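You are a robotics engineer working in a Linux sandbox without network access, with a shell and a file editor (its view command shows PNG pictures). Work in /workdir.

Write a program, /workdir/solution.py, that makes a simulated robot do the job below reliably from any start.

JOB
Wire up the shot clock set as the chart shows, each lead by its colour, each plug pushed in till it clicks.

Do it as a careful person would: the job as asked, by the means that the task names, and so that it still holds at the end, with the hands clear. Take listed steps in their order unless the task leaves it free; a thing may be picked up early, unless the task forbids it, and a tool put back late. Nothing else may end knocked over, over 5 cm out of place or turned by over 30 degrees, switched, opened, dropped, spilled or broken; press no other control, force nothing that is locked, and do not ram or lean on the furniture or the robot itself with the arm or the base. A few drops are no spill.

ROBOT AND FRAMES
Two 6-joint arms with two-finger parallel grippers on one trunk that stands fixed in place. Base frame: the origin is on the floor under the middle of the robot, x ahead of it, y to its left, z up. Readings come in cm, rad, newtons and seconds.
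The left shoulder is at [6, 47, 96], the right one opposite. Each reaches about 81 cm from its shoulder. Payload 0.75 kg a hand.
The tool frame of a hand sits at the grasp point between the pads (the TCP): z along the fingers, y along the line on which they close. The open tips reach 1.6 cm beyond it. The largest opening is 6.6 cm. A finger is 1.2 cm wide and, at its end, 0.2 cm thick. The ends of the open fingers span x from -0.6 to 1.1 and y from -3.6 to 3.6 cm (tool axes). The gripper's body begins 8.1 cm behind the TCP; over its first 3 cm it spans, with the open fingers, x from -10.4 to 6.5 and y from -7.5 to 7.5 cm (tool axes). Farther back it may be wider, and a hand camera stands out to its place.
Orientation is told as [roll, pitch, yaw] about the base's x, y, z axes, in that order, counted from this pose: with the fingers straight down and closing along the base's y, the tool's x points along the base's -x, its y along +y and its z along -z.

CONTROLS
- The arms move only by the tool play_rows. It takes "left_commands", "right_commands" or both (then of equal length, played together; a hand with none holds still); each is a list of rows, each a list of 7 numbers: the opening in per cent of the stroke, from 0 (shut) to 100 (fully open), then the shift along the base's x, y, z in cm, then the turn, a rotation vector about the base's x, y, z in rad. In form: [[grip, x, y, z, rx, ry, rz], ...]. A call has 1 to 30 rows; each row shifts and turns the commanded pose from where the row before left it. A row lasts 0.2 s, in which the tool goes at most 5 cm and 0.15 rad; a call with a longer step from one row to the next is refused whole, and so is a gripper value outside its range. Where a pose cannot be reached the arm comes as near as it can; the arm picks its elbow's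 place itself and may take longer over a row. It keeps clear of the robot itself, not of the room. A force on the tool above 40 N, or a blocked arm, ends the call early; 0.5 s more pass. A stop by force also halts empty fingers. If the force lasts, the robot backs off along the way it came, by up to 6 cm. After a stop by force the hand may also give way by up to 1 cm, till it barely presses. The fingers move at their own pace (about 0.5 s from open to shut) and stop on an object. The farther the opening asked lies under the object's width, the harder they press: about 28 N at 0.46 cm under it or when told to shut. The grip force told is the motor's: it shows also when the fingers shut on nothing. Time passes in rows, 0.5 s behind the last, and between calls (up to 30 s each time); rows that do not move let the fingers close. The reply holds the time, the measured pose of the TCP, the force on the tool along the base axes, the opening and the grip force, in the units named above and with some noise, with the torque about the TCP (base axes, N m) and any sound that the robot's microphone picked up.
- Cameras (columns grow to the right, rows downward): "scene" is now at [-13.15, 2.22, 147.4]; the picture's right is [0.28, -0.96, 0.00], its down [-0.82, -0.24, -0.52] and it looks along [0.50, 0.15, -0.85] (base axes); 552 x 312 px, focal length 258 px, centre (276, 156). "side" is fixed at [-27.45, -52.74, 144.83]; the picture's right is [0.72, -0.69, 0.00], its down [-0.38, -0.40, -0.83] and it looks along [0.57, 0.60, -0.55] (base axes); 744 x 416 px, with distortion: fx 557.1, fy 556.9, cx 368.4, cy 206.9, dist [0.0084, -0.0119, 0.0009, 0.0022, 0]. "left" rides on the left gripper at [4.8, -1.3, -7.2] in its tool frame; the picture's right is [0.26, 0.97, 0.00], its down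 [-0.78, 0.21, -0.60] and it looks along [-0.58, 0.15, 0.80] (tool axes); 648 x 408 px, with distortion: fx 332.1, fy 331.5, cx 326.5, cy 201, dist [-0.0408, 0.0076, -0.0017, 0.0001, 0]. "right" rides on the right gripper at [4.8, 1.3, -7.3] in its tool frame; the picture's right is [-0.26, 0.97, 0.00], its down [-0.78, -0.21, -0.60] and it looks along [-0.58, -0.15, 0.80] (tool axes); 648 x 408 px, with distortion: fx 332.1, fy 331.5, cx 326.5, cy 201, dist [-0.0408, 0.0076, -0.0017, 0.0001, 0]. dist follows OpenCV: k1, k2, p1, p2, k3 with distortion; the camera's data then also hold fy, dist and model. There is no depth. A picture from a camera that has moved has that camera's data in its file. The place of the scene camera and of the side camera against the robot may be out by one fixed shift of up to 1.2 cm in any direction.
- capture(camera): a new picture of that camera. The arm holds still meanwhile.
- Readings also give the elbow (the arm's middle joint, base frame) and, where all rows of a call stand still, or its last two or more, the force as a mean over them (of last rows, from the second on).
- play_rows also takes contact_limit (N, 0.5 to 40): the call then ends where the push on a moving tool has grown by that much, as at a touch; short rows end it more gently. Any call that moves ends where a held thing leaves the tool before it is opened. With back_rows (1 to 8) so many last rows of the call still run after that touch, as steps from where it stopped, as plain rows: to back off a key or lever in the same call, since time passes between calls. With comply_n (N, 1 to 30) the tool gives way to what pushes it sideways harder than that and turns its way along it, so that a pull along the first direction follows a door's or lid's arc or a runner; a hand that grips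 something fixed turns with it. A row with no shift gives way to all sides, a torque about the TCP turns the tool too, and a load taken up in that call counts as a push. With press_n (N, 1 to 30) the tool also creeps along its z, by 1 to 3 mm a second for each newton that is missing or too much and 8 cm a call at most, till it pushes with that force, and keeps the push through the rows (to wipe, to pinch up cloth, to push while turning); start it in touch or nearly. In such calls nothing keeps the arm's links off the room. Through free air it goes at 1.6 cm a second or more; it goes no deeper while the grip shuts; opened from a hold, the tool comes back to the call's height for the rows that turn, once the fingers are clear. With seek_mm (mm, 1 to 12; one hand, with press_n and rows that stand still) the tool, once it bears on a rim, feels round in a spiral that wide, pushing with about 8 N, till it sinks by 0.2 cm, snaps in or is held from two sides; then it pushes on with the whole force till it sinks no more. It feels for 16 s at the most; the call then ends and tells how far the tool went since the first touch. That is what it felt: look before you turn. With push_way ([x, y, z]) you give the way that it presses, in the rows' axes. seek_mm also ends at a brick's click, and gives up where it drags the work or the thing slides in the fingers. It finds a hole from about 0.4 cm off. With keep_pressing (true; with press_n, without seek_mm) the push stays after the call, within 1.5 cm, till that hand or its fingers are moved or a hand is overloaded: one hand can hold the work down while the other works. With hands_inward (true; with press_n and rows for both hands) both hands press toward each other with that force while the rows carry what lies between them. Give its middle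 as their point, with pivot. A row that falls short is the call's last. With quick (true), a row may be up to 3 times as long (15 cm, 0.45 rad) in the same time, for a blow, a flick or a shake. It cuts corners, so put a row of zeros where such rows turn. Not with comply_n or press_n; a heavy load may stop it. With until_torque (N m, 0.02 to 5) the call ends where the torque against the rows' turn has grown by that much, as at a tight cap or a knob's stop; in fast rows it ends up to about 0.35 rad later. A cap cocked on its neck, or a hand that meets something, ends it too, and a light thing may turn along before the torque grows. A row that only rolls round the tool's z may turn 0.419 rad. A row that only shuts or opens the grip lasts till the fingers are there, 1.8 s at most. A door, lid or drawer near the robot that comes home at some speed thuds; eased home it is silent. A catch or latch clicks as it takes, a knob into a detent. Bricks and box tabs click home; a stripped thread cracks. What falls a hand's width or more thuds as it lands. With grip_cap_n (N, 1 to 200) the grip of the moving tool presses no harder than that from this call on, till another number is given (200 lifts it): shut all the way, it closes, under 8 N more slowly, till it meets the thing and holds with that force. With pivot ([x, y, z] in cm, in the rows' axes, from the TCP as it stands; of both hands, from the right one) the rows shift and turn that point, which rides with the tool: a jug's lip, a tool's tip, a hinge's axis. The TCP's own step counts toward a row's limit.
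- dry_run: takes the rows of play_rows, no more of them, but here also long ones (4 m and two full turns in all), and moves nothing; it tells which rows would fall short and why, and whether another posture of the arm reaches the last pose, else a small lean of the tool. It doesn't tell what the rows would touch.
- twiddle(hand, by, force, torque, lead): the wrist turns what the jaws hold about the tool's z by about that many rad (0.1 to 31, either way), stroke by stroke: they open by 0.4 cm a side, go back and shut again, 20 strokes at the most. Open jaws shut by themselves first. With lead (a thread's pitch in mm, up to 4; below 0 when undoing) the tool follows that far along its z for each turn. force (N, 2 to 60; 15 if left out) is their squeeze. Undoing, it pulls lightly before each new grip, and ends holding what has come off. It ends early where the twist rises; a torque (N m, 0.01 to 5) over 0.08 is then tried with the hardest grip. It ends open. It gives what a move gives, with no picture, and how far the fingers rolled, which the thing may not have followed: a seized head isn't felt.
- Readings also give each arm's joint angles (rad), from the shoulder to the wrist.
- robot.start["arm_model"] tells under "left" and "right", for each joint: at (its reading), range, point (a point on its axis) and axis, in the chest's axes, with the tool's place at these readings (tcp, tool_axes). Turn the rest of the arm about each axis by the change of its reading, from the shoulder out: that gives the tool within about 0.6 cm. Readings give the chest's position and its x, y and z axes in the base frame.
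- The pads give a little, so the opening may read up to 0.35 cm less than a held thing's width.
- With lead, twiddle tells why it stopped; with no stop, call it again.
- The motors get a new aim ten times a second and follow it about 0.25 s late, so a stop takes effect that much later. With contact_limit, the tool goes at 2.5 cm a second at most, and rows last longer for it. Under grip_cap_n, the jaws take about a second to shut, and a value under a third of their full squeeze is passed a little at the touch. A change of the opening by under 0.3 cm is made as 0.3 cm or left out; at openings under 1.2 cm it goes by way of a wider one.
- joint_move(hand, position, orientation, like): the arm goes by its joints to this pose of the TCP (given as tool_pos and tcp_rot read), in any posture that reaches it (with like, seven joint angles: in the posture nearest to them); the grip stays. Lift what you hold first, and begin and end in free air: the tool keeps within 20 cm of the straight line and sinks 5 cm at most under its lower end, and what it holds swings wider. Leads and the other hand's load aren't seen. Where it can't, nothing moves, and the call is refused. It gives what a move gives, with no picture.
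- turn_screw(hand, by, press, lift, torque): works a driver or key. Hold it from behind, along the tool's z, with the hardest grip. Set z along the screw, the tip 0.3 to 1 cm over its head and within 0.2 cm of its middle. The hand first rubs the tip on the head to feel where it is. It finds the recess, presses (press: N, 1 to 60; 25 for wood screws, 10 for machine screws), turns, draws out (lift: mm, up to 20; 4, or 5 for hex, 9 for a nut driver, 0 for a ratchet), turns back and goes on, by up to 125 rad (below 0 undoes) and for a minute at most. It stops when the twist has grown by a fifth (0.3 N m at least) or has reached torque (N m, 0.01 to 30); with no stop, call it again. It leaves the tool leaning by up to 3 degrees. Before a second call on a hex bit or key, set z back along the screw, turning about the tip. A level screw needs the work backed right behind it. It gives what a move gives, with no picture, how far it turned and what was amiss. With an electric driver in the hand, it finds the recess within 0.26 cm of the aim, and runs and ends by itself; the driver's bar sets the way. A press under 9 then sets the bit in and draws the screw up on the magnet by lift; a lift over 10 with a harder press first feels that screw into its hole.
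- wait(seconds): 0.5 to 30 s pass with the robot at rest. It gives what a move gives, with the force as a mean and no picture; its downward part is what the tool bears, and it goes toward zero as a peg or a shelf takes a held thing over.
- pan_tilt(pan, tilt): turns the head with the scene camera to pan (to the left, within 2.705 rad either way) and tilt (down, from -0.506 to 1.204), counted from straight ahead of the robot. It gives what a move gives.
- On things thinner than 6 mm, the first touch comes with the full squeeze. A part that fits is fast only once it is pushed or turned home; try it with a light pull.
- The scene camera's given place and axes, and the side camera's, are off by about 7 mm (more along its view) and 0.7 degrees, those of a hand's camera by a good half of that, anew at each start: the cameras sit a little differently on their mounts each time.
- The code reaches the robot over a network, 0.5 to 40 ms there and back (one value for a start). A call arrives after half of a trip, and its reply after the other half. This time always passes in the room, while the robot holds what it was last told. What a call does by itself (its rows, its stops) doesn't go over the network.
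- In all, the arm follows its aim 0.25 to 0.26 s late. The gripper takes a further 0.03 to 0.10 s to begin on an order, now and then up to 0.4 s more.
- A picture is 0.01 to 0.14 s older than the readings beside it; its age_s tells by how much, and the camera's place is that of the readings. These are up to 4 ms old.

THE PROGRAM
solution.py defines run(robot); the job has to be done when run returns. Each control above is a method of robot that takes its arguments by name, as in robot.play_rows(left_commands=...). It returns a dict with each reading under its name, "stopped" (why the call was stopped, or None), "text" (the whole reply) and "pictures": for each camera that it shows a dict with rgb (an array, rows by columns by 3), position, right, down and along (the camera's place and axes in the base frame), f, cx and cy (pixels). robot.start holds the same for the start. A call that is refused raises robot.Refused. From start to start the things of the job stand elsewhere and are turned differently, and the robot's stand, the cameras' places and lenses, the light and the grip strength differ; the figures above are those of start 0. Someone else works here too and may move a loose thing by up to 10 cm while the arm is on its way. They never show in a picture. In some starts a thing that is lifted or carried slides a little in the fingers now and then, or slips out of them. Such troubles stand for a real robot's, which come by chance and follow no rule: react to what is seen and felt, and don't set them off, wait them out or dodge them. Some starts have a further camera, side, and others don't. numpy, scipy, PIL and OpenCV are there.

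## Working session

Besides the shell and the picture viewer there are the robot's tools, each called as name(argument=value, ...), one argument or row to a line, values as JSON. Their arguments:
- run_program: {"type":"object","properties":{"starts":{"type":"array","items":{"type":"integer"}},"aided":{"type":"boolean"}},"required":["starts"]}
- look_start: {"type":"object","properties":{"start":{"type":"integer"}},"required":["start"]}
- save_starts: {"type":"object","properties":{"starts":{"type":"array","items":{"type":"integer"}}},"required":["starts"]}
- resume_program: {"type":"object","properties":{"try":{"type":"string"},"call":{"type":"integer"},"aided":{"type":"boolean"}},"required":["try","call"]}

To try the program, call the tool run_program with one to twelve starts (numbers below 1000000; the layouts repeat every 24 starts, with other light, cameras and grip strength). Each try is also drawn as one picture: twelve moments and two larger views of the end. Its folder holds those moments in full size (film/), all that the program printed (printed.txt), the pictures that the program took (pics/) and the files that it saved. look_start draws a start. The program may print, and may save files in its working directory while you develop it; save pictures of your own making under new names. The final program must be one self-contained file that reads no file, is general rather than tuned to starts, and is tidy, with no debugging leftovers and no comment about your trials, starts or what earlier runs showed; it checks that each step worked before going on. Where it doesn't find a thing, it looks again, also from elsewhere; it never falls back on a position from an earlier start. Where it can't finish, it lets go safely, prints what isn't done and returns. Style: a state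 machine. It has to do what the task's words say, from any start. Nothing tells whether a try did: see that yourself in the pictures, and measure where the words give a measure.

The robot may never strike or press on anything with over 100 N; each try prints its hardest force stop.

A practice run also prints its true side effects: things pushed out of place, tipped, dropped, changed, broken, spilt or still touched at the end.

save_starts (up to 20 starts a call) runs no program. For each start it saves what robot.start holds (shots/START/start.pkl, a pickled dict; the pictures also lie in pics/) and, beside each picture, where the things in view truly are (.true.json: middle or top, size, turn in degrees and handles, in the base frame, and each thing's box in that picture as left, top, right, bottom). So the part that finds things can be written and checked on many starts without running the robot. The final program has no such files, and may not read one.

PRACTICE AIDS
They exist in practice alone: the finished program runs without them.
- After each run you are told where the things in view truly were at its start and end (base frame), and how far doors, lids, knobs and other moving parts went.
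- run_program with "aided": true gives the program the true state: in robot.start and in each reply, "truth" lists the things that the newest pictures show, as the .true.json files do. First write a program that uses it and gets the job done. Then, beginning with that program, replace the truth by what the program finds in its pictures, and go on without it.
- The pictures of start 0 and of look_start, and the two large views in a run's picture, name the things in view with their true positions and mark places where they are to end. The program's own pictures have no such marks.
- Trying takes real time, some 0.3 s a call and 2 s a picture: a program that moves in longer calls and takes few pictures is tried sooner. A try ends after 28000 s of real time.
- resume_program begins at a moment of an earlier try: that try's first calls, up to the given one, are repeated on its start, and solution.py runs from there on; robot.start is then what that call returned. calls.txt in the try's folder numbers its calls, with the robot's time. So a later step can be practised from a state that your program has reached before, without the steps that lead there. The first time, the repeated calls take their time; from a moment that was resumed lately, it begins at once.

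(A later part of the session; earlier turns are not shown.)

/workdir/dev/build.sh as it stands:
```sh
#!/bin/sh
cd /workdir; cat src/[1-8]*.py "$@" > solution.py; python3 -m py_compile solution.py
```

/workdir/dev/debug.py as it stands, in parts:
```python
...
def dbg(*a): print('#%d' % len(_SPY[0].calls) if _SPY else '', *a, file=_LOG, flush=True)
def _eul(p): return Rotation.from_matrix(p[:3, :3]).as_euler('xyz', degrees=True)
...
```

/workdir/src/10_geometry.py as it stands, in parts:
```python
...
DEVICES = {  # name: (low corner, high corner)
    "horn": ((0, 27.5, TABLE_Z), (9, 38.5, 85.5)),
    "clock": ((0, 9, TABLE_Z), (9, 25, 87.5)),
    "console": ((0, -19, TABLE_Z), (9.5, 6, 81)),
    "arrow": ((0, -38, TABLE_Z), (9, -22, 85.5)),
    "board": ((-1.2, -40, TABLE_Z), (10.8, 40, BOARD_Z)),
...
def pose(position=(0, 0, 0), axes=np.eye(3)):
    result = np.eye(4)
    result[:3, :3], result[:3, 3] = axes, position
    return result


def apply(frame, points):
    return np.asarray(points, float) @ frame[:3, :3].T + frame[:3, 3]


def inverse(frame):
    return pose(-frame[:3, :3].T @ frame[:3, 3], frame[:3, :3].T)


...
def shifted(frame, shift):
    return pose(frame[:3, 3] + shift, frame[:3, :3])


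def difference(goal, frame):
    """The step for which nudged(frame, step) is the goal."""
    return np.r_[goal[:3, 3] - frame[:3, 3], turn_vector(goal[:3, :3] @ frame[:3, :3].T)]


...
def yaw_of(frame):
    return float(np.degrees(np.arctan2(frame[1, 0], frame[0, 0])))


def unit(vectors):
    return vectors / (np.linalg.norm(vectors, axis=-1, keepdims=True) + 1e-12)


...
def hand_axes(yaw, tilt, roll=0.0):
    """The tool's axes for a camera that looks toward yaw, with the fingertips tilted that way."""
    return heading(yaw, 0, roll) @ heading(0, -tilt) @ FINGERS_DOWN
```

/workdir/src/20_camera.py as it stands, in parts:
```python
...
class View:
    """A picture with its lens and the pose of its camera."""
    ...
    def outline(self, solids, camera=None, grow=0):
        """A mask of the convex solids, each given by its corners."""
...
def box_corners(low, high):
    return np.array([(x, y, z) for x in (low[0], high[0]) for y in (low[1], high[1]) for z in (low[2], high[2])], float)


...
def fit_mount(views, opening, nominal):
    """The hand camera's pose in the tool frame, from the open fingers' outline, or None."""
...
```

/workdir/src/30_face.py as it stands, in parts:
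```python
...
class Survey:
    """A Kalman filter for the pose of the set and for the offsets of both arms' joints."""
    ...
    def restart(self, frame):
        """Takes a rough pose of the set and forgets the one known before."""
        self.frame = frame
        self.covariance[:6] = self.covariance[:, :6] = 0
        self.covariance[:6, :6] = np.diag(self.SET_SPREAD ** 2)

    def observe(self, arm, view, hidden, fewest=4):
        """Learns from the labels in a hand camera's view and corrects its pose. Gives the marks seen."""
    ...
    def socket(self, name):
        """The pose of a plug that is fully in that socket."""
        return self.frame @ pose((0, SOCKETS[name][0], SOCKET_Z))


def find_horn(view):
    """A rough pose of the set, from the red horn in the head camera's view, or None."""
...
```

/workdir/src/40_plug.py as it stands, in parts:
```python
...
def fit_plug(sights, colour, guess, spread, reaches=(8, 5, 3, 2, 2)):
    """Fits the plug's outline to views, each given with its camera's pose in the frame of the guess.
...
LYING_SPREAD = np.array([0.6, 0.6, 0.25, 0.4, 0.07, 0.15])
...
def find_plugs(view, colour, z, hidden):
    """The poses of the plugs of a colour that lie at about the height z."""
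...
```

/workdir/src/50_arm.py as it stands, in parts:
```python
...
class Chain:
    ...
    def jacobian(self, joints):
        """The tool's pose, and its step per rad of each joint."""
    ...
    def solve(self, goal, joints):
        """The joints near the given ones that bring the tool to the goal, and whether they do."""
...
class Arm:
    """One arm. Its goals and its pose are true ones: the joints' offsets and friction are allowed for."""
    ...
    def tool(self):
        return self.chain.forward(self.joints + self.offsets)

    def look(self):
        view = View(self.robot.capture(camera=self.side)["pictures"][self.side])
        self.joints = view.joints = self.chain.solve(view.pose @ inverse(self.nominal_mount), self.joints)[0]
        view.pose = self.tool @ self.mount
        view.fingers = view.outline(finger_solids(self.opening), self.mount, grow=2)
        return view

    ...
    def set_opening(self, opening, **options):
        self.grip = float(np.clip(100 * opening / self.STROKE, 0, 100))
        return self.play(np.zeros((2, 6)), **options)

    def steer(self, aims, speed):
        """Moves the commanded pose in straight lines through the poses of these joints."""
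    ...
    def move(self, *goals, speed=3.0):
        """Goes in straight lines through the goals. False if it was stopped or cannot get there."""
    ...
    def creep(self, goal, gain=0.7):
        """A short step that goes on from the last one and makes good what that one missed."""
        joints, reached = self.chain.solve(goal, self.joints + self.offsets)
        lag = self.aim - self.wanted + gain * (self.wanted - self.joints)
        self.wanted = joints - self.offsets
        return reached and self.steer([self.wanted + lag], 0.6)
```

```bash
cd /workdir && awk '/^#15[6-9]|^#1[6-9][0-9]|^#2/' runs/013_start3/log.txt | cut -c1-200
```

```text
#20 move [0.19 0.19 0.31 0.01 0.   0.  ]
#22 move [-0.04  0.28  0.47  0.01 -0.    0.01]
#24 move [ 0.06  0.02  0.1  -0.01 -0.   -0.01]
#29       cand white 1.52 1.0 [ 41.94 -11.1   74.59] 87
#29       cand white 0.94 0.02 [ 21.83 -31.05  74.67] 56
#29       cand white 0.92 0.14 [ 20.85 -24.55  74.77] 68
#29       cand white 0.91 0.06 [ 21.08 -29.3   74.73] -27
#29       cand white 0.9 0.04 [ 21.48 -30.06  74.7 ] 31
#156  push 13 f 4 [1.96 0.05 0.01] [ 3.   -0.24 -0.12] [-7.6  1.5  2.7] 
#159 open [ 1.7  -0.28 -0.13] [ 2.77  0.18 -0.45] [ 8.6 -6.  -1.9] 2.22 0.1 [([49.0, 27.6, 77.6], 91)] [([55.5, 23.4], -88.0)] 
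#161 back [ 1.05  0.07 -0.52] [ 3.17  0.62 -0.22] [ 2.7 -1.  -5.7] 2.22 0.1 [([49.0, 27.6, 77.6], 91)] [([55.5, 23.4], -88.0)] 
#163 ('shut', 4) [ 1.12  0.07 -0.49] [ 3.07  0.58 -0.39] [ 6.2 -5.5 -4.4] 1.41 5.7 [([49.0, 27.7, 77.6], 91)] [([55.5, 23.4], -88.0)] 
#164 (4, 0) [ 1.11  0.07 -0.51] [ 2.97  0.82 -0.2 ] [-0.1 -0.2 -2.9] 1.41 5.9 [([49.0, 27.7, 77.6], 91)] [([55.5, 23.4], -88.0)] 
#165 (4, 3) [ 1.21  0.09 -0.45] [2.83 0.53 0.11] [-1.2 -3.1 -2.8] 1.44 6.7 [([49.0, 27.6, 77.6], 91)] [([55.5, 23.4], -88.0)] 
#166 (4, 6) [ 1.54  0.12 -0.23] [ 3.22  0.   -0.52] [ 0.8 -4.6 -3.9] 1.44 3.2 [([49.1, 27.7, 77.7], 89)] [([55.5, 23.4], -88.0)] 
#167 (4, 6) [ 1.92  0.08 -0.04] [ 3.04 -0.2  -0.62] [-2.7 -1.8 -1.4] 1.44 3.2 [([49.1, 27.7, 77.7], 89)] [([55.5, 23.4], -88.0)] 
#168 (4, 6) [2.33 0.09 0.09] [ 2.92 -0.28 -0.58] [-2.8 -2.3 -1.1] 1.44 4.4 [([49.1, 27.7, 77.7], 89)] [([55.5, 23.4], -88.0)] 
#169 (4, 6) [2.84 0.07 0.17] [ 2.73 -0.21 -0.61] [-3.2 -1.3 -0.3] 1.44 3.4 [([49.1, 27.7, 77.7], 89)] [([55.5, 23.4], -88.0)] 
#172 open [ 2.65 -0.4   0.14] [ 2.63 -0.27 -0.66] [ 6.7 -4.2 -0.9] 2.22 0.2 [([49.1, 27.7, 77.6], 90)] [([55.5, 23.4], -88.0)] 
#174 back [ 1.07  0.16 -0.56] [ 3.07  0.68 -0.16] [ 3.  -0.7 -3.3] 2.22 0.0 [([49.1, 27.7, 77.6], 90)] [([55.5, 23.4], -88.0)] 
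#176 ('shut', 6) [ 1.23  0.11 -0.46] [ 2.88  0.45 -0.39] [ 6.3 -5.2 -4.6] 1.41 6.9 [([49.1, 27.7, 77.6], 90)] [([55.5, 23.4], -88.0)] 
#177 (6, 0) [ 1.24  0.07 -0.44] [ 2.83  0.58 -0.29] [-1.9 -0.2  0.4] 1.41 7.0 [([49.1, 27.7, 77.6], 90)] [([55.5, 23.4], -88.0)] 
#178 (6, 3) [ 1.28  0.06 -0.38] [ 3.24  0.48 -0.42] [-3.4 -1.3 -0.6] 1.38 7.0 [([49.1, 27.7, 77.7], 89)] [([55.5, 23.4], -88.0)] 
#179 (6, 6) [ 1.39  0.06 -0.35] [ 3.15  0.42 -0.36] [-9.1  0.2 -0.3] 1.41 7.3 [([49.1, 27.7, 77.7], 89)] [([55.5, 23.4], -88.0)] 
#180 (6, 9) [ 1.6   0.1  -0.26] [ 2.91  0.32 -0.38] [-8.  -1.9 -2. ] 1.41 6.7 [([49.1, 27.7, 77.7], 89)] [([55.5, 23.4], -88.0)] 
#181 (6, 9) [ 1.86  0.11 -0.2 ] [ 2.82  0.34 -0.31] [-8.4 -1.7 -0.1] 1.41 7.6 [([49.1, 27.7, 77.7], 89)] [([55.5, 23.4], -88.0)] 
#182 (6, 9) [ 2.13  0.12 -0.15] [ 2.78  0.37 -0.21] [-8.9 -0.3 -1.4] 1.41 7.7 [([49.1, 27.7, 77.7], 89)] [([55.5, 23.4], -88.0)] 
#183 (6, 9) [ 2.47  0.09 -0.12] [ 2.64  0.28 -0.23] [-9.2 -0.4 -0.6] 1.41 6.8 [([49.2, 27.7, 77.7], 89)] [([55.5, 23.4], -88.0)] 
#184 (6, 9) [ 2.87  0.13 -0.08] [ 2.71  0.13 -0.2 ] [-6.4 -0.9  1.4] 1.41 6.7 [([49.2, 27.7, 77.7], 89)] [([55.5, 23.4], -88.0)] 
#187 open [ 2.72 -0.34 -0.04] [ 2.57 -0.17 -0.34] [10.3 -6.9 -2.2] 2.19 0.0 [([49.2, 27.7, 77.7], 89)] [([55.5, 23.4], -88.0)] 
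#189 back [ 1.11  0.1  -0.44] [ 2.97  0.57 -0.33] [ 4.4 -2.2 -3.6] 2.19 0.1 [([49.2, 27.7, 77.7], 89)] [([55.5, 23.4], -88.0)] 
#191 ('shut', 8) [ 1.2   0.15 -0.39] [ 3.08  0.46 -0.28] [ 5.1 -2.5 -4.1] 1.38 8.9 [([49.2, 27.7, 77.7], 89)] [([55.5, 23.4], -88.0)] 
#192 (8, 0) [ 1.2   0.12 -0.42] [ 2.87  0.71 -0.26] [-4.4  1.2 -0.1] 1.38 8.5 [([49.2, 27.7, 77.7], 89)] [([55.5, 23.4], -88.0)] 
#193 (8, 3) [ 1.22  0.09 -0.41] [ 2.87  0.91 -0.25] [-6.3  1.1 -0.7] 1.38 9.2 [([49.2, 27.7, 77.7], 89)] [([55.5, 23.4], -88.0)] 
#194 (8, 6) [ 1.23  0.07 -0.4 ] [ 2.87  0.92 -0.36] [-7.9 -0.2  0.4] 1.38 8.8 [([49.2, 27.7, 77.7], 89)] [([55.5, 23.4], -88.0)] 
#195 (8, 9) [ 1.83  0.79 -0.24] [3.12 0.33 0.36] [-2.5 -1.2 -4.1] 1.41 9.9 [([49.7, 28.2, 77.8], 88)] [([55.8, 23.7], -91.0)] 
#196 (8, 9) [ 2.31  1.18 -0.33] [3.48 0.59 0.62] [-11.9   3.9   1.9] 1.44 10.4 [([50.1, 28.6, 77.7], 88)] [([56.0, 23.8], -93.0)] 
#197 (8, 9) [ 2.91  1.09 -0.3 ] [3.66 0.23 0.24] [-6.7  1.  -0.7] 1.47 6.3 [([50.1, 28.6, 77.7], 89)] [([56.0, 23.8], -93.0)] 
#200 open [ 2.63  0.56 -0.33] [ 3.5   0.45 -0.06] [ 3.3  1.2 -1.2] 2.22 1.5 [([50.1, 28.5, 77.7], 90)] [([56.0, 23.8], -93.0)] 
#202 back [ 0.96  0.28 -0.7 ] [ 3.31  0.88 -0.2 ] [ 3.8 -2.  -4.8] 2.16 0.1 [([50.1, 28.5, 77.6], 90)] [([56.0, 23.8], -93.0)] 
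#204 ('shut', 10) [ 1.25  1.04 -0.65] [3.58 0.73 0.9 ] [ 4.4 -3.  -2.6] 0.63 17.9 [([50.1, 28.4, 77.7], 90)] [([56.0, 23.8], -92.0)] 
#205 (10, 0) [ 1.24  1.01 -0.69] [3.57 1.02 0.57] [-2.5  3.  -0.8] 0.63 18.4 [([50.1, 28.4, 77.7], 90)] [([56.0, 23.8], -92.0)] 
#206 (10, 3) [ 1.24  1.04 -0.69] [3.57 1.15 0.63] [-5.6  3.2 -2.4] 0.6 17.8 [([50.1, 28.4, 77.7], 90)] [([56.0, 23.8], -92.0)] 
#207 (10, 6) [ 1.3   1.04 -0.67] [3.67 1.04 0.57] [-11.5   3.8   0.4] 0.6 18.3 [([50.1, 28.5, 77.7], 90)] [([56.1, 23.8], -93.0)] 
#208 (10, 9) [ 1.87  1.52 -0.61] [4.   0.93 0.85] [-8.1  3.  -2.4] 0.63 18.1 [([50.7, 28.8, 77.7], 89)] [([56.5, 23.9], -95.0)] 
#209 (10, 9) [ 2.42  1.72 -0.61] [3.82 0.98 1.04] [-10.    3.8  -2.6] 0.63 19.1 [([51.2, 28.9, 77.7], 89)] [([56.9, 23.9], -96.0)] 
#210 (10, 9) [ 3.18  1.63 -0.49] [3.85 0.71 0.71] [-7.1  1.5 -0.3] 0.63 19.2 [([52.0, 28.9, 77.8], 89)] [([57.6, 23.7], -97.0)] 
#213 open [ 2.69  0.21 -0.59] [ 3.28  0.57 -0.28] [ 4.5 -1.7 -2. ] 2.25 0.9 [([51.8, 28.4, 77.7], 89)] [([57.5, 23.5], -95.0)] 
#215 back [ 0.89  0.25 -0.69] [ 3.25  0.78 -0.06] [ 2.  -0.6 -3. ] 2.22 0.3 [([51.8, 28.4, 77.7], 89)] [([57.5, 23.5], -95.0)] 
#217 ('shut', 13) [ 1.02  0.77 -0.71] [3.41 0.83 0.71] [-2.3  2.  -1.2] 0.3 11.6 [([51.8, 28.4, 77.7], 89)] [([57.5, 23.5], -95.0)] 
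#218 (13, 0) [ 1.03  0.74 -0.7 ] [3.51 0.86 0.48] [-4.5  2.7 -1.3] 0.3 11.7 [([51.8, 28.4, 77.7], 89)] [([57.5, 23.5], -95.0)] 
#219 (13, 3) [ 1.17  0.62 -0.6 ] [3.22 0.8  0.44] [-5.8  2.1  0.3] 0.3 11.6 [([51.8, 28.4, 77.7], 89)] [([57.5, 23.5], -95.0)] 
#220 (13, 6) [ 1.39  0.63 -0.5 ] [3.34 0.7  0.55] [-10.5   3.3   0.9] 0.3 11.7 [([51.9, 28.5, 77.7], 89)] [([57.6, 23.5], -95.0)] 
#221 (13, 6) [ 1.5   0.52 -0.47] [3.24 0.71 0.45] [-9.7  2.  -0.3] 0.3 11.5 [([51.9, 28.5, 77.7], 89)] [([57.6, 23.5], -95.0)] 
#222 (13, 9) [ 2.35  1.4  -0.32] [3.04 0.37 1.57] [-8.7  2.8 -0.9] 0.3 11.6 [([52.7, 28.9, 77.7], 89)] [([58.0, 23.6], -99.0)] 
#223 (13, 9) [ 3.32  2.02 -0.27] [3.28 0.45 2.39] [-5.7  2.2 -0.3] 0.3 11.9 [([53.5, 29.4, 77.7], 89)] [([58.5, 23.7], -103.0)] 
#226 open [ 2.88  0.84 -0.62] [3.28 0.89 0.42] [0.6 2.7 0.7] 2.25 1.4 [([53.6, 29.4, 77.7], 90)] [([58.5, 23.7], -103.0)] 
#228 back [ 0.96 -0.06 -0.66] [ 3.15  0.95 -0.5 ] [ 2.1 -1.5 -3.7] 2.19 0.1 [([53.6, 29.4, 77.7], 90)] [([58.5, 23.7], -103.0)] 
#230 ('shut', 16) [ 1.19  0.35 -0.6 ] [3.22 0.69 0.09] [ 2.8 -1.4 -4.1] 0.33 16.8 [([53.6, 29.4, 77.7], 90)] [([58.5, 23.7], -103.0)] 
#231 (16, 0) [ 1.35  0.25 -0.51] [ 3.13  0.59 -0.13] [ 1.7 -2.6 -2.9] 0.33 17.4 [([53.6, 29.4, 77.7], 90)] [([58.5, 23.7], -103.0)] 
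#232 (16, 0) [ 1.48  0.17 -0.4 ] [ 3.1   0.48 -0.15] [ 0.1 -1.5 -0.7] 0.33 17.0 [([53.6, 29.4, 77.7], 90)] [([58.5, 23.7], -103.0)] 
#233 (16, 3) [ 1.96  0.15 -0.12] [ 2.78  0.07 -0.05] [-1.7 -1.7 -1.8] 0.33 16.8 [([53.6, 29.5, 77.7], 89)] [([58.5, 23.7], -103.0)] 
#234 (16, 3) [ 2.46  0.01 -0.05] [ 2.55  0.07 -0.17] [-2.  -0.3 -0.8] 0.33 16.8 [([53.6, 29.5, 77.7], 89)] [([58.5, 23.7], -103.0)] 
#235 (16, 3) [2.9 0.  0. ] [ 2.57  0.14 -0.28] [-2.4  0.1 -0.2] 0.33 16.6 [([53.6, 29.5, 77.7], 89)] [([58.5, 23.7], -103.0)] 
```

```bash
cd /workdir && tail -36 runs/011_start3/log.txt | cut -c1-200; cat runs/013_start3/calls.txt | tail -3
```

```text
#155  push 12 f 6 [1.79 0.05 0.02] [ 3.04 -0.11 -0.27] [-4.  -0.6 -0.8] 
#156  push 13 f 4 [1.96 0.05 0.01] [ 3.   -0.24 -0.12] [-7.6  1.5  2.7] 
#158 (6, (0, 0, 0)) [2.05 0.06 0.01] [ 3.   -0.03 -0.11] [-7.4  0.3  3.3] [0.1, 0.08, 0.12] [([49.1, 27.6, 77.6], 91)] [([55.5, 23.4], -88.0)] 
#159 (6, (2, 0, 0)) [ 2.06  0.1  -0.02] [ 2.9  -0.01  1.05] [-9.3  0.6  4.6] [-0.27, 0.09, -0.11] [([49.1, 27.6, 77.6], 91)] [([55.5, 23.4], -88.0)] 
#160 (6, (4, 0, 0)) [ 2.07  0.17 -0.04] [3.77 0.25 2.1 ] [-10.9   2.6   3.2] [-0.14, -0.03, -0.43] [([49.1, 27.6, 77.6], 91)] [([55.5, 23.4], -88.0)] 
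#161 (6, (0, 0, 0)) [ 2.15  0.09 -0.03] [2.95 0.07 0.96] [-4.6 -6.9  8.6] [0.26, 0.29, 0.5] [([49.1, 27.6, 77.6], 91)] [([55.5, 23.4], -88.0)] 
#162 (6, (-2, 0, 0)) [ 2.2   0.03 -0.11] [ 2.43  0.12 -0.41] [-5.7 -6.8  6.1] [0.28, 0.36, 0.59] [([49.2, 27.6, 77.6], 92)] [([55.5, 23.4], -88.0)] 
#163 (6, (-4, 0, 0)) [ 2.23 -0.08 -0.12] [ 1.91  0.22 -1.61] [-3.1 -7.4  3.4] [0.29, 0.24, 0.57] [([49.2, 27.6, 77.6], 92)] [([55.5, 23.4], -88.0)] 
#164 (6, (0, 0, 0)) [ 2.22  0.04 -0.09] [ 2.89  0.29 -0.56] [-6.8  0.2  0.4] [-0.33, 0.15, -0.11] [([49.2, 27.7, 77.6], 92)] [([55.5, 23.4], -88.0)] 
#165 (6, (0, 2, 0)) [ 2.23  0.06 -0.15] [ 2.81  2.22 -0.13] [-8.4 -0.9  1.9] [-0.11, -0.15, -0.06] [([49.2, 27.6, 77.7], 90)] [([55.5, 23.4], -88.0)] 
#166 (6, (0, 4, 0)) [ 2.24  0.07 -0.25] [ 2.86  4.11 -0.45] [-9.3  0.2 -0.7] [-0.16, -0.32, -0.17] [([49.2, 27.7, 77.7], 88)] [([55.5, 23.4], -88.0)] 
#167 (6, (0, 0, 0)) [ 2.55  0.25 -0.03] [ 2.82 -0.09  0.47] [ 0.1 -7.2  3.7] [0.12, 0.42, 0.31] [([49.4, 27.8, 77.6], 91)] [([55.6, 23.5], -89.0)] 
#168 (6, (0, -2, 0)) [2.57 0.24 0.06] [ 3.16 -1.61  0.57] [-6.8 -3.6  7.3] [0.08, 0.47, 0.38] [([49.5, 27.8, 77.6], 91)] [([55.7, 23.5], -89.0)] 
#169 (6, (0, -4, 0)) [2.76 0.23 0.27] [ 3.33 -3.84 -0.11] [-5.1 -3.1  3.4] [0.13, 0.37, 0.15] [([49.7, 27.8, 77.6], 91)] [([55.8, 23.4], -90.0)] 
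#170 (6, (0, 0, 0)) [ 2.81  0.22 -0.02] [ 3.17  0.12 -0.53] [-9.4  1.8  2.6] [-0.13, -0.18, -0.23] [([49.7, 27.8, 77.6], 90)] [([55.8, 23.4], -90.0)] 
#171 (6, (0, 0, 10)) [ 2.84  0.21 -0.11] [12.71  0.5  -0.59] [-9.7  2.3  3.8] [-0.28, -0.05, -0.14] [([49.7, 27.8, 77.6], 90)] [([55.8, 23.4], -90.0)] 
#172 (6, (0, 0, -10)) [ 3.38  0.17 -0.03] [-5.71 -0.75 -1.02] [-1.9 -4.2  2.3] [0.47, 0.17, 0.03] [([50.1, 27.8, 77.6], 91)] [([56.2, 23.4], -90.0)] 
#173 (6, (0, 0, 10)) [ 3.29  0.18 -0.19] [12.83  0.64 -0.4 ] [-10.7   1.4   3.4] [-0.34, 0.26, -0.01] [([50.1, 27.8, 77.6], 91)] [([56.2, 23.4], -90.0)] 
#174 (6, (0, 0, 0)) [ 3.69  0.04 -0.21] [ 4.04  0.09 -1.27] [ 1.  -8.7  2.4] [0.52, 0.4, -0.02] [([50.5, 27.7, 77.6], 91)] [([56.6, 23.3], -90.0)] 
#175 (8, (0, 0, 0)) [ 3.76  0.09 -0.18] [ 3.99  0.24 -1.29] [-8.4 -1.9  3.9] [0.16, 0.38, -0.01] [([50.6, 27.7, 77.6], 91)] [([56.6, 23.3], -90.0)] 
#176 (8, (2, 0, 0)) [ 3.78  0.15 -0.17] [ 4.36  0.21 -0.28] [-10.9   2.5   3.7] [-0.28, 0.2, -0.44] [([50.6, 27.7, 77.6], 91)] [([56.6, 23.3], -90.0)] 
#177 (8, (4, 0, 0)) [ 3.81  0.22 -0.21] [4.62 0.28 0.44] [-13.7   3.1   3.2] [-0.15, 0.07, -0.72] [([50.6, 27.7, 77.6], 91)] [([56.6, 23.3], -90.0)] 
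#178 (8, (0, 0, 0)) [ 4.41  0.25 -0.14] [ 3.58 -0.21 -0.62] [ 0.7 -5.4 -1.1] [0.29, 0.09, -0.11] [([51.2, 27.9, 77.6], 91)] [([57.1, 23.3], -91.0)] 
#179 (8, (-2, 0, 0)) [ 4.48  0.14 -0.16] [ 3.65  0.12 -1.88] [-12.8  -0.4   5.3] [0.22, 0.13, 0.02] [([51.3, 27.9, 77.6], 91)] [([57.2, 23.3], -91.0)] 
#180 (8, (-4, 0, 0)) [ 5.02  0.18 -0.12] [ 3.43 -0.34 -4.21] [-1.2 -4.1 -2.6] [0.16, 0.22, 0.04] [([51.8, 28.1, 77.6], 91)] [([57.5, 23.3], -94.0)] 
#181 (8, (0, 0, 0)) [ 5.07  0.35 -0.16] [ 4.46  0.07 -2.41] [-15.1   4.    2.8] [-0.2, -0.02, -0.65] [([51.8, 28.1, 77.6], 90)] [([57.5, 23.3], -94.0)] 
#182 (8, (0, 2, 0)) [ 5.09  0.35 -0.36] [ 4.37  2.33 -1.92] [-16.1   3.6   5.1] [-0.19, 0.02, -0.45] [([51.8, 28.1, 77.6], 90)] [([57.6, 23.3], -94.0)] 
#183 (8, (0, 4, 0)) [ 5.1   0.38 -0.54] [ 4.22  4.14 -1.83] [-17.3   5.    5.6] [-0.22, -0.14, -0.54] [([51.9, 28.1, 77.6], 90)] [([57.6, 23.2], -94.0)] 
#184 (8, (0, 0, 0)) [ 5.75  0.34 -0.22] [ 4.43  0.22 -1.96] [ 2.5 -6.7  0.8] [0.19, 0.49, -0.26] [([52.5, 28.1, 77.6], 91)] [([58.2, 23.3], -94.0)] 
#185 (8, (0, -2, 0)) [6.3  0.26 0.09] [ 3.95 -2.06 -1.32] [ 5.2 -7.8 -4.4] [0.12, 0.43, -0.12] [([53.0, 28.0, 77.7], 90)] [([58.8, 23.2], -93.0)] 
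#186 (8, (0, -4, 0)) [6.8  0.32 0.24] [ 4.36 -3.79 -1.84] [ 3.1 -5.6 -2.6] [0.19, 0.39, -0.19] [([53.5, 28.1, 77.7], 90)] [([59.3, 23.3], -94.0)] 
#187 (8, (0, 0, 0)) [ 6.83  0.32 -0.14] [ 4.21  0.04 -1.56] [-15.8   3.    3.2] [-0.24, -0.12, -0.58] [([53.5, 28.1, 77.7], 90)] [([59.2, 23.3], -94.0)] 
#188 (8, (0, 0, 10)) [ 6.89  0.32 -0.25] [13.36  0.89 -1.91] [-12.2   2.3   4.2] [-0.46, -0.02, -0.44] [([53.6, 28.1, 77.7], 89)] [([59.3, 23.3], -94.0)] 
#189 (8, (0, 0, -10)) [ 7.58  0.07 -0.17] [-5.06 -1.07 -2.31] [ 4.2 -7.  -1.6] [0.42, 0.44, -0.46] [([54.2, 27.9, 77.6], 91)] [([60.0, 23.1], -93.0)] 
#190 (8, (0, 0, 10)) [ 7.6   0.09 -0.24] [13.46  0.48 -1.85] [-11.8   2.9   3. ] [-0.36, 0.07, -0.39] [([54.3, 27.9, 77.7], 90)] [([60.0, 23.1], -93.0)] 
#191 (8, (0, 0, 0)) [ 8.18 -0.15 -0.28] [ 3.84 -0.19 -1.64] [  6.8 -10.1  -0.9] [0.25, 0.41, -0.07] [([54.8, 27.7, 77.6], 91)] [([60.7, 23.0], -92.0)] 
234 244.3 s play_rows
235 245.3 s play_rows
236 245.3 s capture
```

```bash
cd /workdir && cat > dev/exp7.py <<'EOF'

MODE='step'
def run(robot):
    sv=Survey(); L=Arm(robot,'left',sv); R=Arm(robot,'right',sv)
    R.move(pose((34,-34,100),hand_axes(0,0))); L.move(pose((30,48,104),hand_axes(0,0)))
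    robot.pan_tilt(pan=0.1,tilt=0.85)
    v=View(robot.capture(camera='scene')['pictures']['scene']); sv.restart(find_horn(v))
    for A,p in ((L,(32,40,94)),(R,(32,-20,94))):
        A.move(pose(p,hand_axes(0,-15))); v=A.look(); A.mount=fit_mount([v],A.opening,A.nominal_mount)
    def obs(A):
        v=A.look(); k=sv.observe(A,v,v.fingers); v.marks=k; return v
    for A,views in ((L,[(-15,29,93,0,5),(-11,12,83,15,25),(-13,6,88,-15,10),(-11,31,82,0,28)]),(R,[(-15,-16,93,0,5),(-11,-7,82,0,28),(-13,-8,88,25,10),(-11,-27,83,0,28)])):
        for x,y,z,yaw,t in views:
            g=sv.frame@pose((x,y,z),hand_axes(yaw,t)); A.move(g); obs(A)
        A.move(pose((32,30 if A is L else -30,95),hand_axes(0,0)))
    def hid(v): return v.fingers|v.outline([apply(sv.frame,box_corners(*b)) for b in DEVICES.values()],grow=3)
    for A,colours,z0,over,sock,dev in ((R,['white'],74.7,(38,-10,94),'arrow INPUT','possession arrow'),(L,['yellow','blue'],73.7,(34,38,94),'horn INPUT','game horn')):
        A.set_opening(6.6); A.move(pose(over,hand_axes(0,-30))); v=A.look()
        P=[(c,p) for c in colours for p in find_plugs(v,c,z0,hid(v))]
        P=[(c,p) for c,p in P if abs(yaw_of(p)-90)<30 and apply(inverse(sv.frame),p[:3,3])[0]<(-10 if A is L else -5) and p[0,3]>26]
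        if not P: dbg('none'); continue
        colour,p=max(P,key=lambda p:p[1][1,3]); A.set_opening(3.0)
        def grasp(p):
            ax=hand_axes(yaw_of(p),30); return pose(apply(p,[-1.9,0,0])-ax@[.305,0,1.2],ax)
        g=grasp(p); A.move(shifted(g,[0,0,14]),shifted(g,[0,0,6])); v1=A.look()
        p,q=fit_plug([(v1,v1.pose)],colour,p,LYING_SPREAD,reaches=(16,8,5,3,2,2)); g=grasp(p)
        A.move(shifted(g,[0,0,3])); A.creep(shifted(g,[0,0,2.2]),1); v2=A.look()
        p,q=fit_plug([(v1,v1.pose),(v2,v2.pose)],colour,p,LYING_SPREAD); g=grasp(p)
        for h in (1.4,.8,.35,0): A.creep(shifted(g,[0,0,h]))
        A.set_opening(0); dbg('closed',A.opening,A.reply[A.side+'_grip_force'])
        hold=inverse(A.tool)@p; hold[1,3]=0; HS=np.array([.3,.08,.3,.4,.1,.04])
        def refit(v):
            h,q=fit_plug([(v,A.mount)],colour,hold,HS); dbg('  hold',h[:3,3],_eul(h),round(q,2)); return h
        hold=refit(A.look())
        A.move(shifted(g,[0,0,6])); hold=refit(A.look())
        def at(d,off=(0,0)):
            s=sv.socket(sock)@pose((-3-d,*off)); h=hold.copy()
            x=hold[:3,0]; y=unit(np.array([0,1,0])-x*x[1]); h[:3,:3]=np.c_[x,y,np.cross(x,y)]
            return s@inverse(h)
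        def tip(): return apply(inverse(sv.socket(sock))@A.tool@hold,[3,0,0])
        A.move(shifted(at(6),[0,0,3]),at(5),at(3.5))
        for d in (2.8,2.1,1.5,1.0,.6,.35):
            A.creep(at(d),1 if d>2.5 else .7)
            if d in (2.1,1.0,.35): v=obs(A); dbg(' marks',len(v.marks)); hold=refit(v)
        K=np.array([58,265,260,70,180,60.])*100
        way=sv.frame[:3,0]; F0=A.force.copy(); lag=A.aim-A.wanted+.5*(A.wanted-A.joints); f=0
        def devpos(): return next((t['centre'][:2]+[t['yaw']] for t in A.reply['truth'] if t['name']==dev),[0,0,0])
        D0=np.array(devpos())
        for k in range(40):
            t0=tip(); goal=at(-t0[0]-.25); q=A.chain.solve(goal,A.joints+A.offsets)[0]; J=A.chain.jacobian(q)[1]
            ok=A.steer([q-A.offsets+lag+J[:3].T@way*f/K],.6); t1=tip()
            e=difference(goal,A.tool); e[:3]-=way*(e[:3]@way)
            if t1[0]>.45: e[:2]=0
            lag=lag+.6*np.linalg.solve(J.T@np.diag([1,1,1,400,400,400.])@J+.5*np.eye(6),J.T@(e*[1,1,1,400,400,400]))
            D=devpos()-D0
            dbg(' push',sock,'f',f,t1,(A.force-F0).round(0),D,A.reply.get('heard') or '')
            if A.reply.get('heard') or not ok or D[0]>1: break
            f=f+1.5 if t1[0]-t0[0]<.1 else max(0,f-(1.5 if t1[0]-t0[0]>.3 else 0))
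            if f>(8 if t1[0]<.45 else 22): break
        refit(A.look())
        A.steer([A.joints+A.bias],3); A.set_opening(3.0); obs(A); A.move(shifted(A.tool,[-3,0,4])); obs(A)
        A.move(shifted(A.tool,[-8,0,8]))
        A.move(pose((32,30 if A is L else -30,95),hand_axes(0,0)))
EOF
dev/build.sh dev/exp7.py dev/debug.py
```

```text
(no output)
```

run_program(
  starts=[3,1,5,7,9],
  aided=true,
)

```text
start 3: the program ran to its end; ended at 91 s after 88 calls; force stops 0; side effects: none; picture: runs/014_start3/film.png
truly, at the start (base frame, cm): blue lead middle [44.8, 30.7, 73.3]; blue plug middle [39.7, 46.8, 73.8], turned 13.0 degrees; blue plug middle [43.8, 47.7, 73.7], turned 2.0 degrees; red lead middle [34.4, 22.5, 73.4]; red plug middle [30.3, 38.8, 73.7], turned 21.0 degrees; red plug middle [34.2, 39.6, 73.7], turned 24.0 degrees; yellow lead middle [44.3, 20.1, 73.4]; yellow plug middle [41.1, 36.7, 73.7], turned 35.0 degrees; yellow plug middle [45.4, 37.1, 73.7], turned 6.0 degrees; white lead middle [38.3, -26.7, 74.3]; white plug middle [42.3, -11.9, 74.8], turned -2.0 degrees; game horn middle [54.5, 39.3, 79.8], turned -88.0 degrees; shot clock middle [55.2, 23.4, 80.8], turned -88.0 degrees; possession arrow middle [57.1, -23.6, 79.8], turned -88.0 degrees; hand switch board middle [38.4, -23.8, 73.5], turned -92.0 degrees
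truly, at the end (base frame, cm): blue lead middle [44.8, 30.7, 73.3]; blue plug middle [39.7, 46.8, 73.8], turned 13.0 degrees; blue plug middle [43.8, 47.7, 73.7], turned 2.0 degrees; red lead middle [34.4, 22.5, 73.4]; red plug middle [30.3, 38.8, 73.7], turned 21.0 degrees; red plug middle [34.2, 39.6, 73.7], turned 24.0 degrees; yellow lead middle [44.3, 20.1, 73.4]; yellow plug middle [41.1, 36.7, 73.7], turned 35.0 degrees; yellow plug middle [45.4, 37.1, 73.7], turned 6.0 degrees; white lead middle [38.3, -28.3, 74.9]; white plug middle [52.3, -23.8, 77.6], turned -88.0 degrees; hand switch board middle [38.4, -23.8, 73.5], turned -92.0 degrees; game horn middle [54.6, 39.3, 79.8], turned -88.0 degrees; hand switch middle [35.3, -11.7, 75.3], turned -92.0 degrees; shot clock middle [55.3, 23.4, 80.8], turned -88.0 degrees; possession arrow middle [57.3, -23.6, 79.8], turned -88.0 degrees

start 1: the program ran to its end; ended at 150 s after 145 calls; force stops 0; side effects: none; picture: runs/014_start1/film.png
truly, at the start (base frame, cm): blue lead middle [34.8, 27.3, 73.4]; blue plug middle [39.4, 43.6, 73.7], turned -48.0 degrees; blue plug middle [43.1, 42.1, 73.7], turned -115.0 degrees; red lead middle [36.9, 17.4, 73.5]; red plug middle [31.1, 33.0, 73.7], turned -167.0 degrees; red plug middle [34.8, 34.4, 74.2], turned 129.0 degrees; yellow lead middle [41.0, 16.2, 73.5]; yellow plug middle [40.5, 33.0, 73.7], turned 83.0 degrees; yellow plug middle [44.5, 32.8, 73.7], turned 101.0 degrees; white lead middle [36.9, -24.3, 74.3]; white plug middle [38.3, -9.1, 74.8], turned 8.0 degrees; hand switch middle [31.4, -10.1, 75.3], turned -82.0 degrees; game horn middle [57.1, 32.3, 79.8], turned -92.0 degrees; shot clock middle [56.5, 16.4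, 80.8], turned -92.0 degrees; game console middle [55.8, -7.1, 77.3], turned -92.0 degrees; hand switch board middle [36.5, -21.5, 73.5], turned -82.0 degrees
truly, at the end (base frame, cm): blue lead middle [37.4, 27.1, 74.0]; blue plug middle [52.2, 32.9, 77.7], turned 172.0 degrees; blue plug middle [43.1, 42.1, 73.7], turned -160.0 degrees; red lead middle [36.7, 17.1, 73.4]; red plug middle [29.8, 32.6, 73.7], turned -156.0 degrees; red plug middle [33.8, 33.8, 73.7], turned -67.0 degrees; yellow lead middle [40.9, 16.1, 73.5]; yellow plug middle [40.6, 32.9, 73.7], turned 173.0 degrees; yellow plug middle [44.5, 32.8, 73.7], turned 101.0 degrees; white lead middle [37.8, -27.6, 75.2]; white plug middle [50.0, -30.4, 77.6], turned -93.0 degrees; hand switch board middle [36.5, -21.5, 73.5], turned -82.0 degrees; possession arrow middle [55.0, -30.6, 79.8], turned -92.0 degrees; hand switch middle [31.4, -10.1, 75.3], turned -82.0 degrees; game horn middle [58.3, 32.5, 79.8], turned -93.0 degrees; shot clock middle [56.6, 16.4, 80.8], turned -92.0 degrees

start 5: the program ran to its end; ended at 148 s after 143 calls; force stops 0; side effects: none; picture: runs/014_start5/film.png
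truly, at the start (base frame, cm): blue lead middle [45.5, 25.8, 73.4]; blue plug middle [42.0, 42.3, 73.7], turned -174.0 degrees; blue plug middle [46.0, 42.9, 73.7], turned 179.0 degrees; red lead middle [32.2, 17.1, 73.4]; red plug middle [34.5, 33.6, 73.7], turned 1.0 degrees; red plug middle [38.5, 33.0, 73.7], turned 5.0 degrees; yellow lead middle [45.5, 15.7, 73.4]; yellow plug middle [45.0, 32.5, 73.7], turned 121.0 degrees; yellow plug middle [48.9, 32.3, 73.7], turned 174.0 degrees; white lead middle [40.4, -25.1, 74.3]; white plug middle [45.8, -10.8, 74.8], turned -7.0 degrees; hand switch middle [38.9, -9.9, 75.3], turned -97.0 degrees; hand switch board middle [40.8, -22.3, 73.5], turned -97.0 degrees; game horn middle [58.1, 32.6, 79.8], turned -89.0 degrees; game console middle [58.9, -6.9, 77.3], turned -89.0 degrees; shot clock middle [58.3, 16.6, 80.8], turned -89.0 degrees
truly, at the end (base frame, cm): blue lead middle [45.9, 25.2, 74.1]; blue plug middle [53.5, 32.6, 77.6], turned 1.0 degrees; blue plug middle [46.0, 42.9, 73.7], turned -172.0 degrees; red lead middle [32.2, 17.1, 73.4]; red plug middle [34.5, 33.6, 73.7], turned 1.0 degrees; red plug middle [38.5, 33.0, 73.7], turned 5.0 degrees; yellow lead middle [45.5, 15.7, 73.4]; yellow plug middle [45.0, 32.5, 73.7], turned 176.0 degrees; yellow plug middle [48.9, 32.3, 73.7], turned 176.0 degrees; white lead middle [40.8, -28.6, 75.0]; white plug middle [54.0, -30.8, 77.6], turned -89.0 degrees; hand switch board middle [40.8, -22.3, 73.5], turned -97.0 degrees; hand switch middle [38.9, -9.9, 75.3], turned -97.0 degrees; game horn middle [58.5, 32.7, 79.8], turned -90.0 degrees; possession arrow middle [60.1, -30.6, 79.8], turned -88.0 degrees; shot clock middle [58.5, 16.6, 80.8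], turned -89.0 degrees

start 7: the program ran to its end; ended at 147 s after 142 calls; force stops 0; side effects: none; picture: runs/014_start7/film.png
truly, at the start (base frame, cm): blue lead middle [24.8, 20.1, 73.4]; blue plug middle [24.5, 36.8, 73.7], turned 9.0 degrees; blue plug middle [28.5, 36.8, 73.7], turned 13.0 degrees; red lead middle [33.2, 15.0, 73.4]; red plug middle [32.7, 31.8, 73.7], turned 10.0 degrees; red plug middle [36.7, 31.8, 73.7], turned 16.0 degrees; yellow lead middle [41.2, 21.0, 73.5]; yellow plug middle [40.3, 37.7, 73.7], turned 37.0 degrees; yellow plug middle [44.3, 37.8, 73.7], turned 170.0 degrees; white lead middle [36.4, -23.7, 74.3]; white plug middle [40.2, -8.9, 74.8], turned -1.0 degrees; hand switch middle [33.2, -8.8, 75.3], turned -91.0 degrees; game horn middle [52.8, 40.3, 79.8], turned -87.0 degrees; shot clock middle [53.6, 24.3, 80.8], turned -87.0 degrees; hand switch board middle [36.4, -20.8, 73.5], turned -91.0 degrees; game console middle [55.1, 0.8, 77.3], turned -87.0 degrees
truly, at the end (base frame, cm): blue lead middle [29.0, 29.7, 74.3]; blue plug middle [23.4, 43.1, 73.7], turned 167.0 degrees; blue plug middle [47.9, 40.4, 77.6], turned 59.0 degrees; red lead middle [33.2, 15.1, 73.4]; red plug middle [32.7, 31.8, 73.7], turned -179.0 degrees; red plug middle [36.7, 31.8, 73.7], turned 179.0 degrees; yellow lead middle [41.2, 21.0, 73.5]; yellow plug middle [40.3, 37.7, 73.7], turned 37.0 degrees; yellow plug middle [44.3, 37.8, 73.7], turned 170.0 degrees; white lead middle [36.4, -26.0, 74.9]; white plug middle [51.6, -22.9, 77.6], turned -87.0 degrees; hand switch board middle [36.4, -20.8, 73.5], turned -91.0 degrees; shot clock middle [53.8, 24.3, 80.8], turned -87.0 degrees; game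 horn middle [54.0, 40.6, 79.8], turned -89.0 degrees; hand switch middle [33.2, -8.8, 75.3], turned -91.0 degrees; possession arrow middle [56.6, -22.6, 79.8], turned -87.0 degrees

start 9: the program ran to its end; ended at 151 s after 142 calls; force stops 0; side effects: none; picture: runs/014_start9/film.png
truly, at the start (base frame, cm): blue lead middle [29.1, 19.3, 73.3]; blue plug middle [25.5, 35.6, 73.7], turned 156.0 degrees; blue plug middle [29.4, 36.3, 73.7], turned 138.0 degrees; red lead middle [34.0, 15.5, 73.5]; red plug middle [33.3, 32.3, 73.7], turned -28.0 degrees; red plug middle [37.4, 32.3, 73.7], turned 18.0 degrees; yellow lead middle [42.7, 18.7, 73.4]; yellow plug middle [40.8, 35.4, 73.7], turned 14.0 degrees; yellow plug middle [44.8, 35.7, 73.7], turned 11.0 degrees; white lead middle [37.5, -26.3, 74.3]; white plug middle [39.9, -11.2, 74.8], turned 4.0 degrees; hand switch middle [32.9, -11.7, 75.3], turned -86.0 degrees; game console middle [55.1, -3.1, 77.3], turned -92.0 degrees; shot clock set board middle [55.4, 3.4, 73.5], turned -92.0 degrees; hand switch board middle [37.3, -23.4, 73.5], turned -86.0 degrees; shot clock middle [55.8, 20.4, 80.8], turned -92.0 degrees
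truly, at the end (base frame, cm): blue lead middle [32.4, 25.0, 74.3]; blue plug middle [25.8, 35.9, 73.7], turned 166.0 degrees; blue plug middle [51.3, 36.9, 77.7], turned -173.0 degrees; red lead middle [35.5, 16.0, 73.5]; red plug middle [33.9, 32.7, 73.7], turned -155.0 degrees; red plug middle [37.4, 32.3, 73.7], turned 179.0 degrees; yellow lead middle [42.7, 18.7, 73.4]; yellow plug middle [40.8, 35.4, 73.7], turned 14.0 degrees; yellow plug middle [44.8, 35.7, 73.7], turned 11.0 degrees; white lead middle [37.1, -28.6, 74.9]; white plug middle [49.4, -27.0, 77.6], turned -91.0 degrees; hand switch board middle [37.3, -23.4, 73.5], turned -86.0 degrees; hand switch middle [32.9, -11.7, 75.3], turned -86.0 degrees; possession arrow middle [55.5, -27.1, 79.8], turned -91.0 degrees; shot clock middle [56.0, 20.4, 80.8], turned -92.0 degrees; game horn middle [57.4, 36.6, 79.8], turned -94.0 degrees
```

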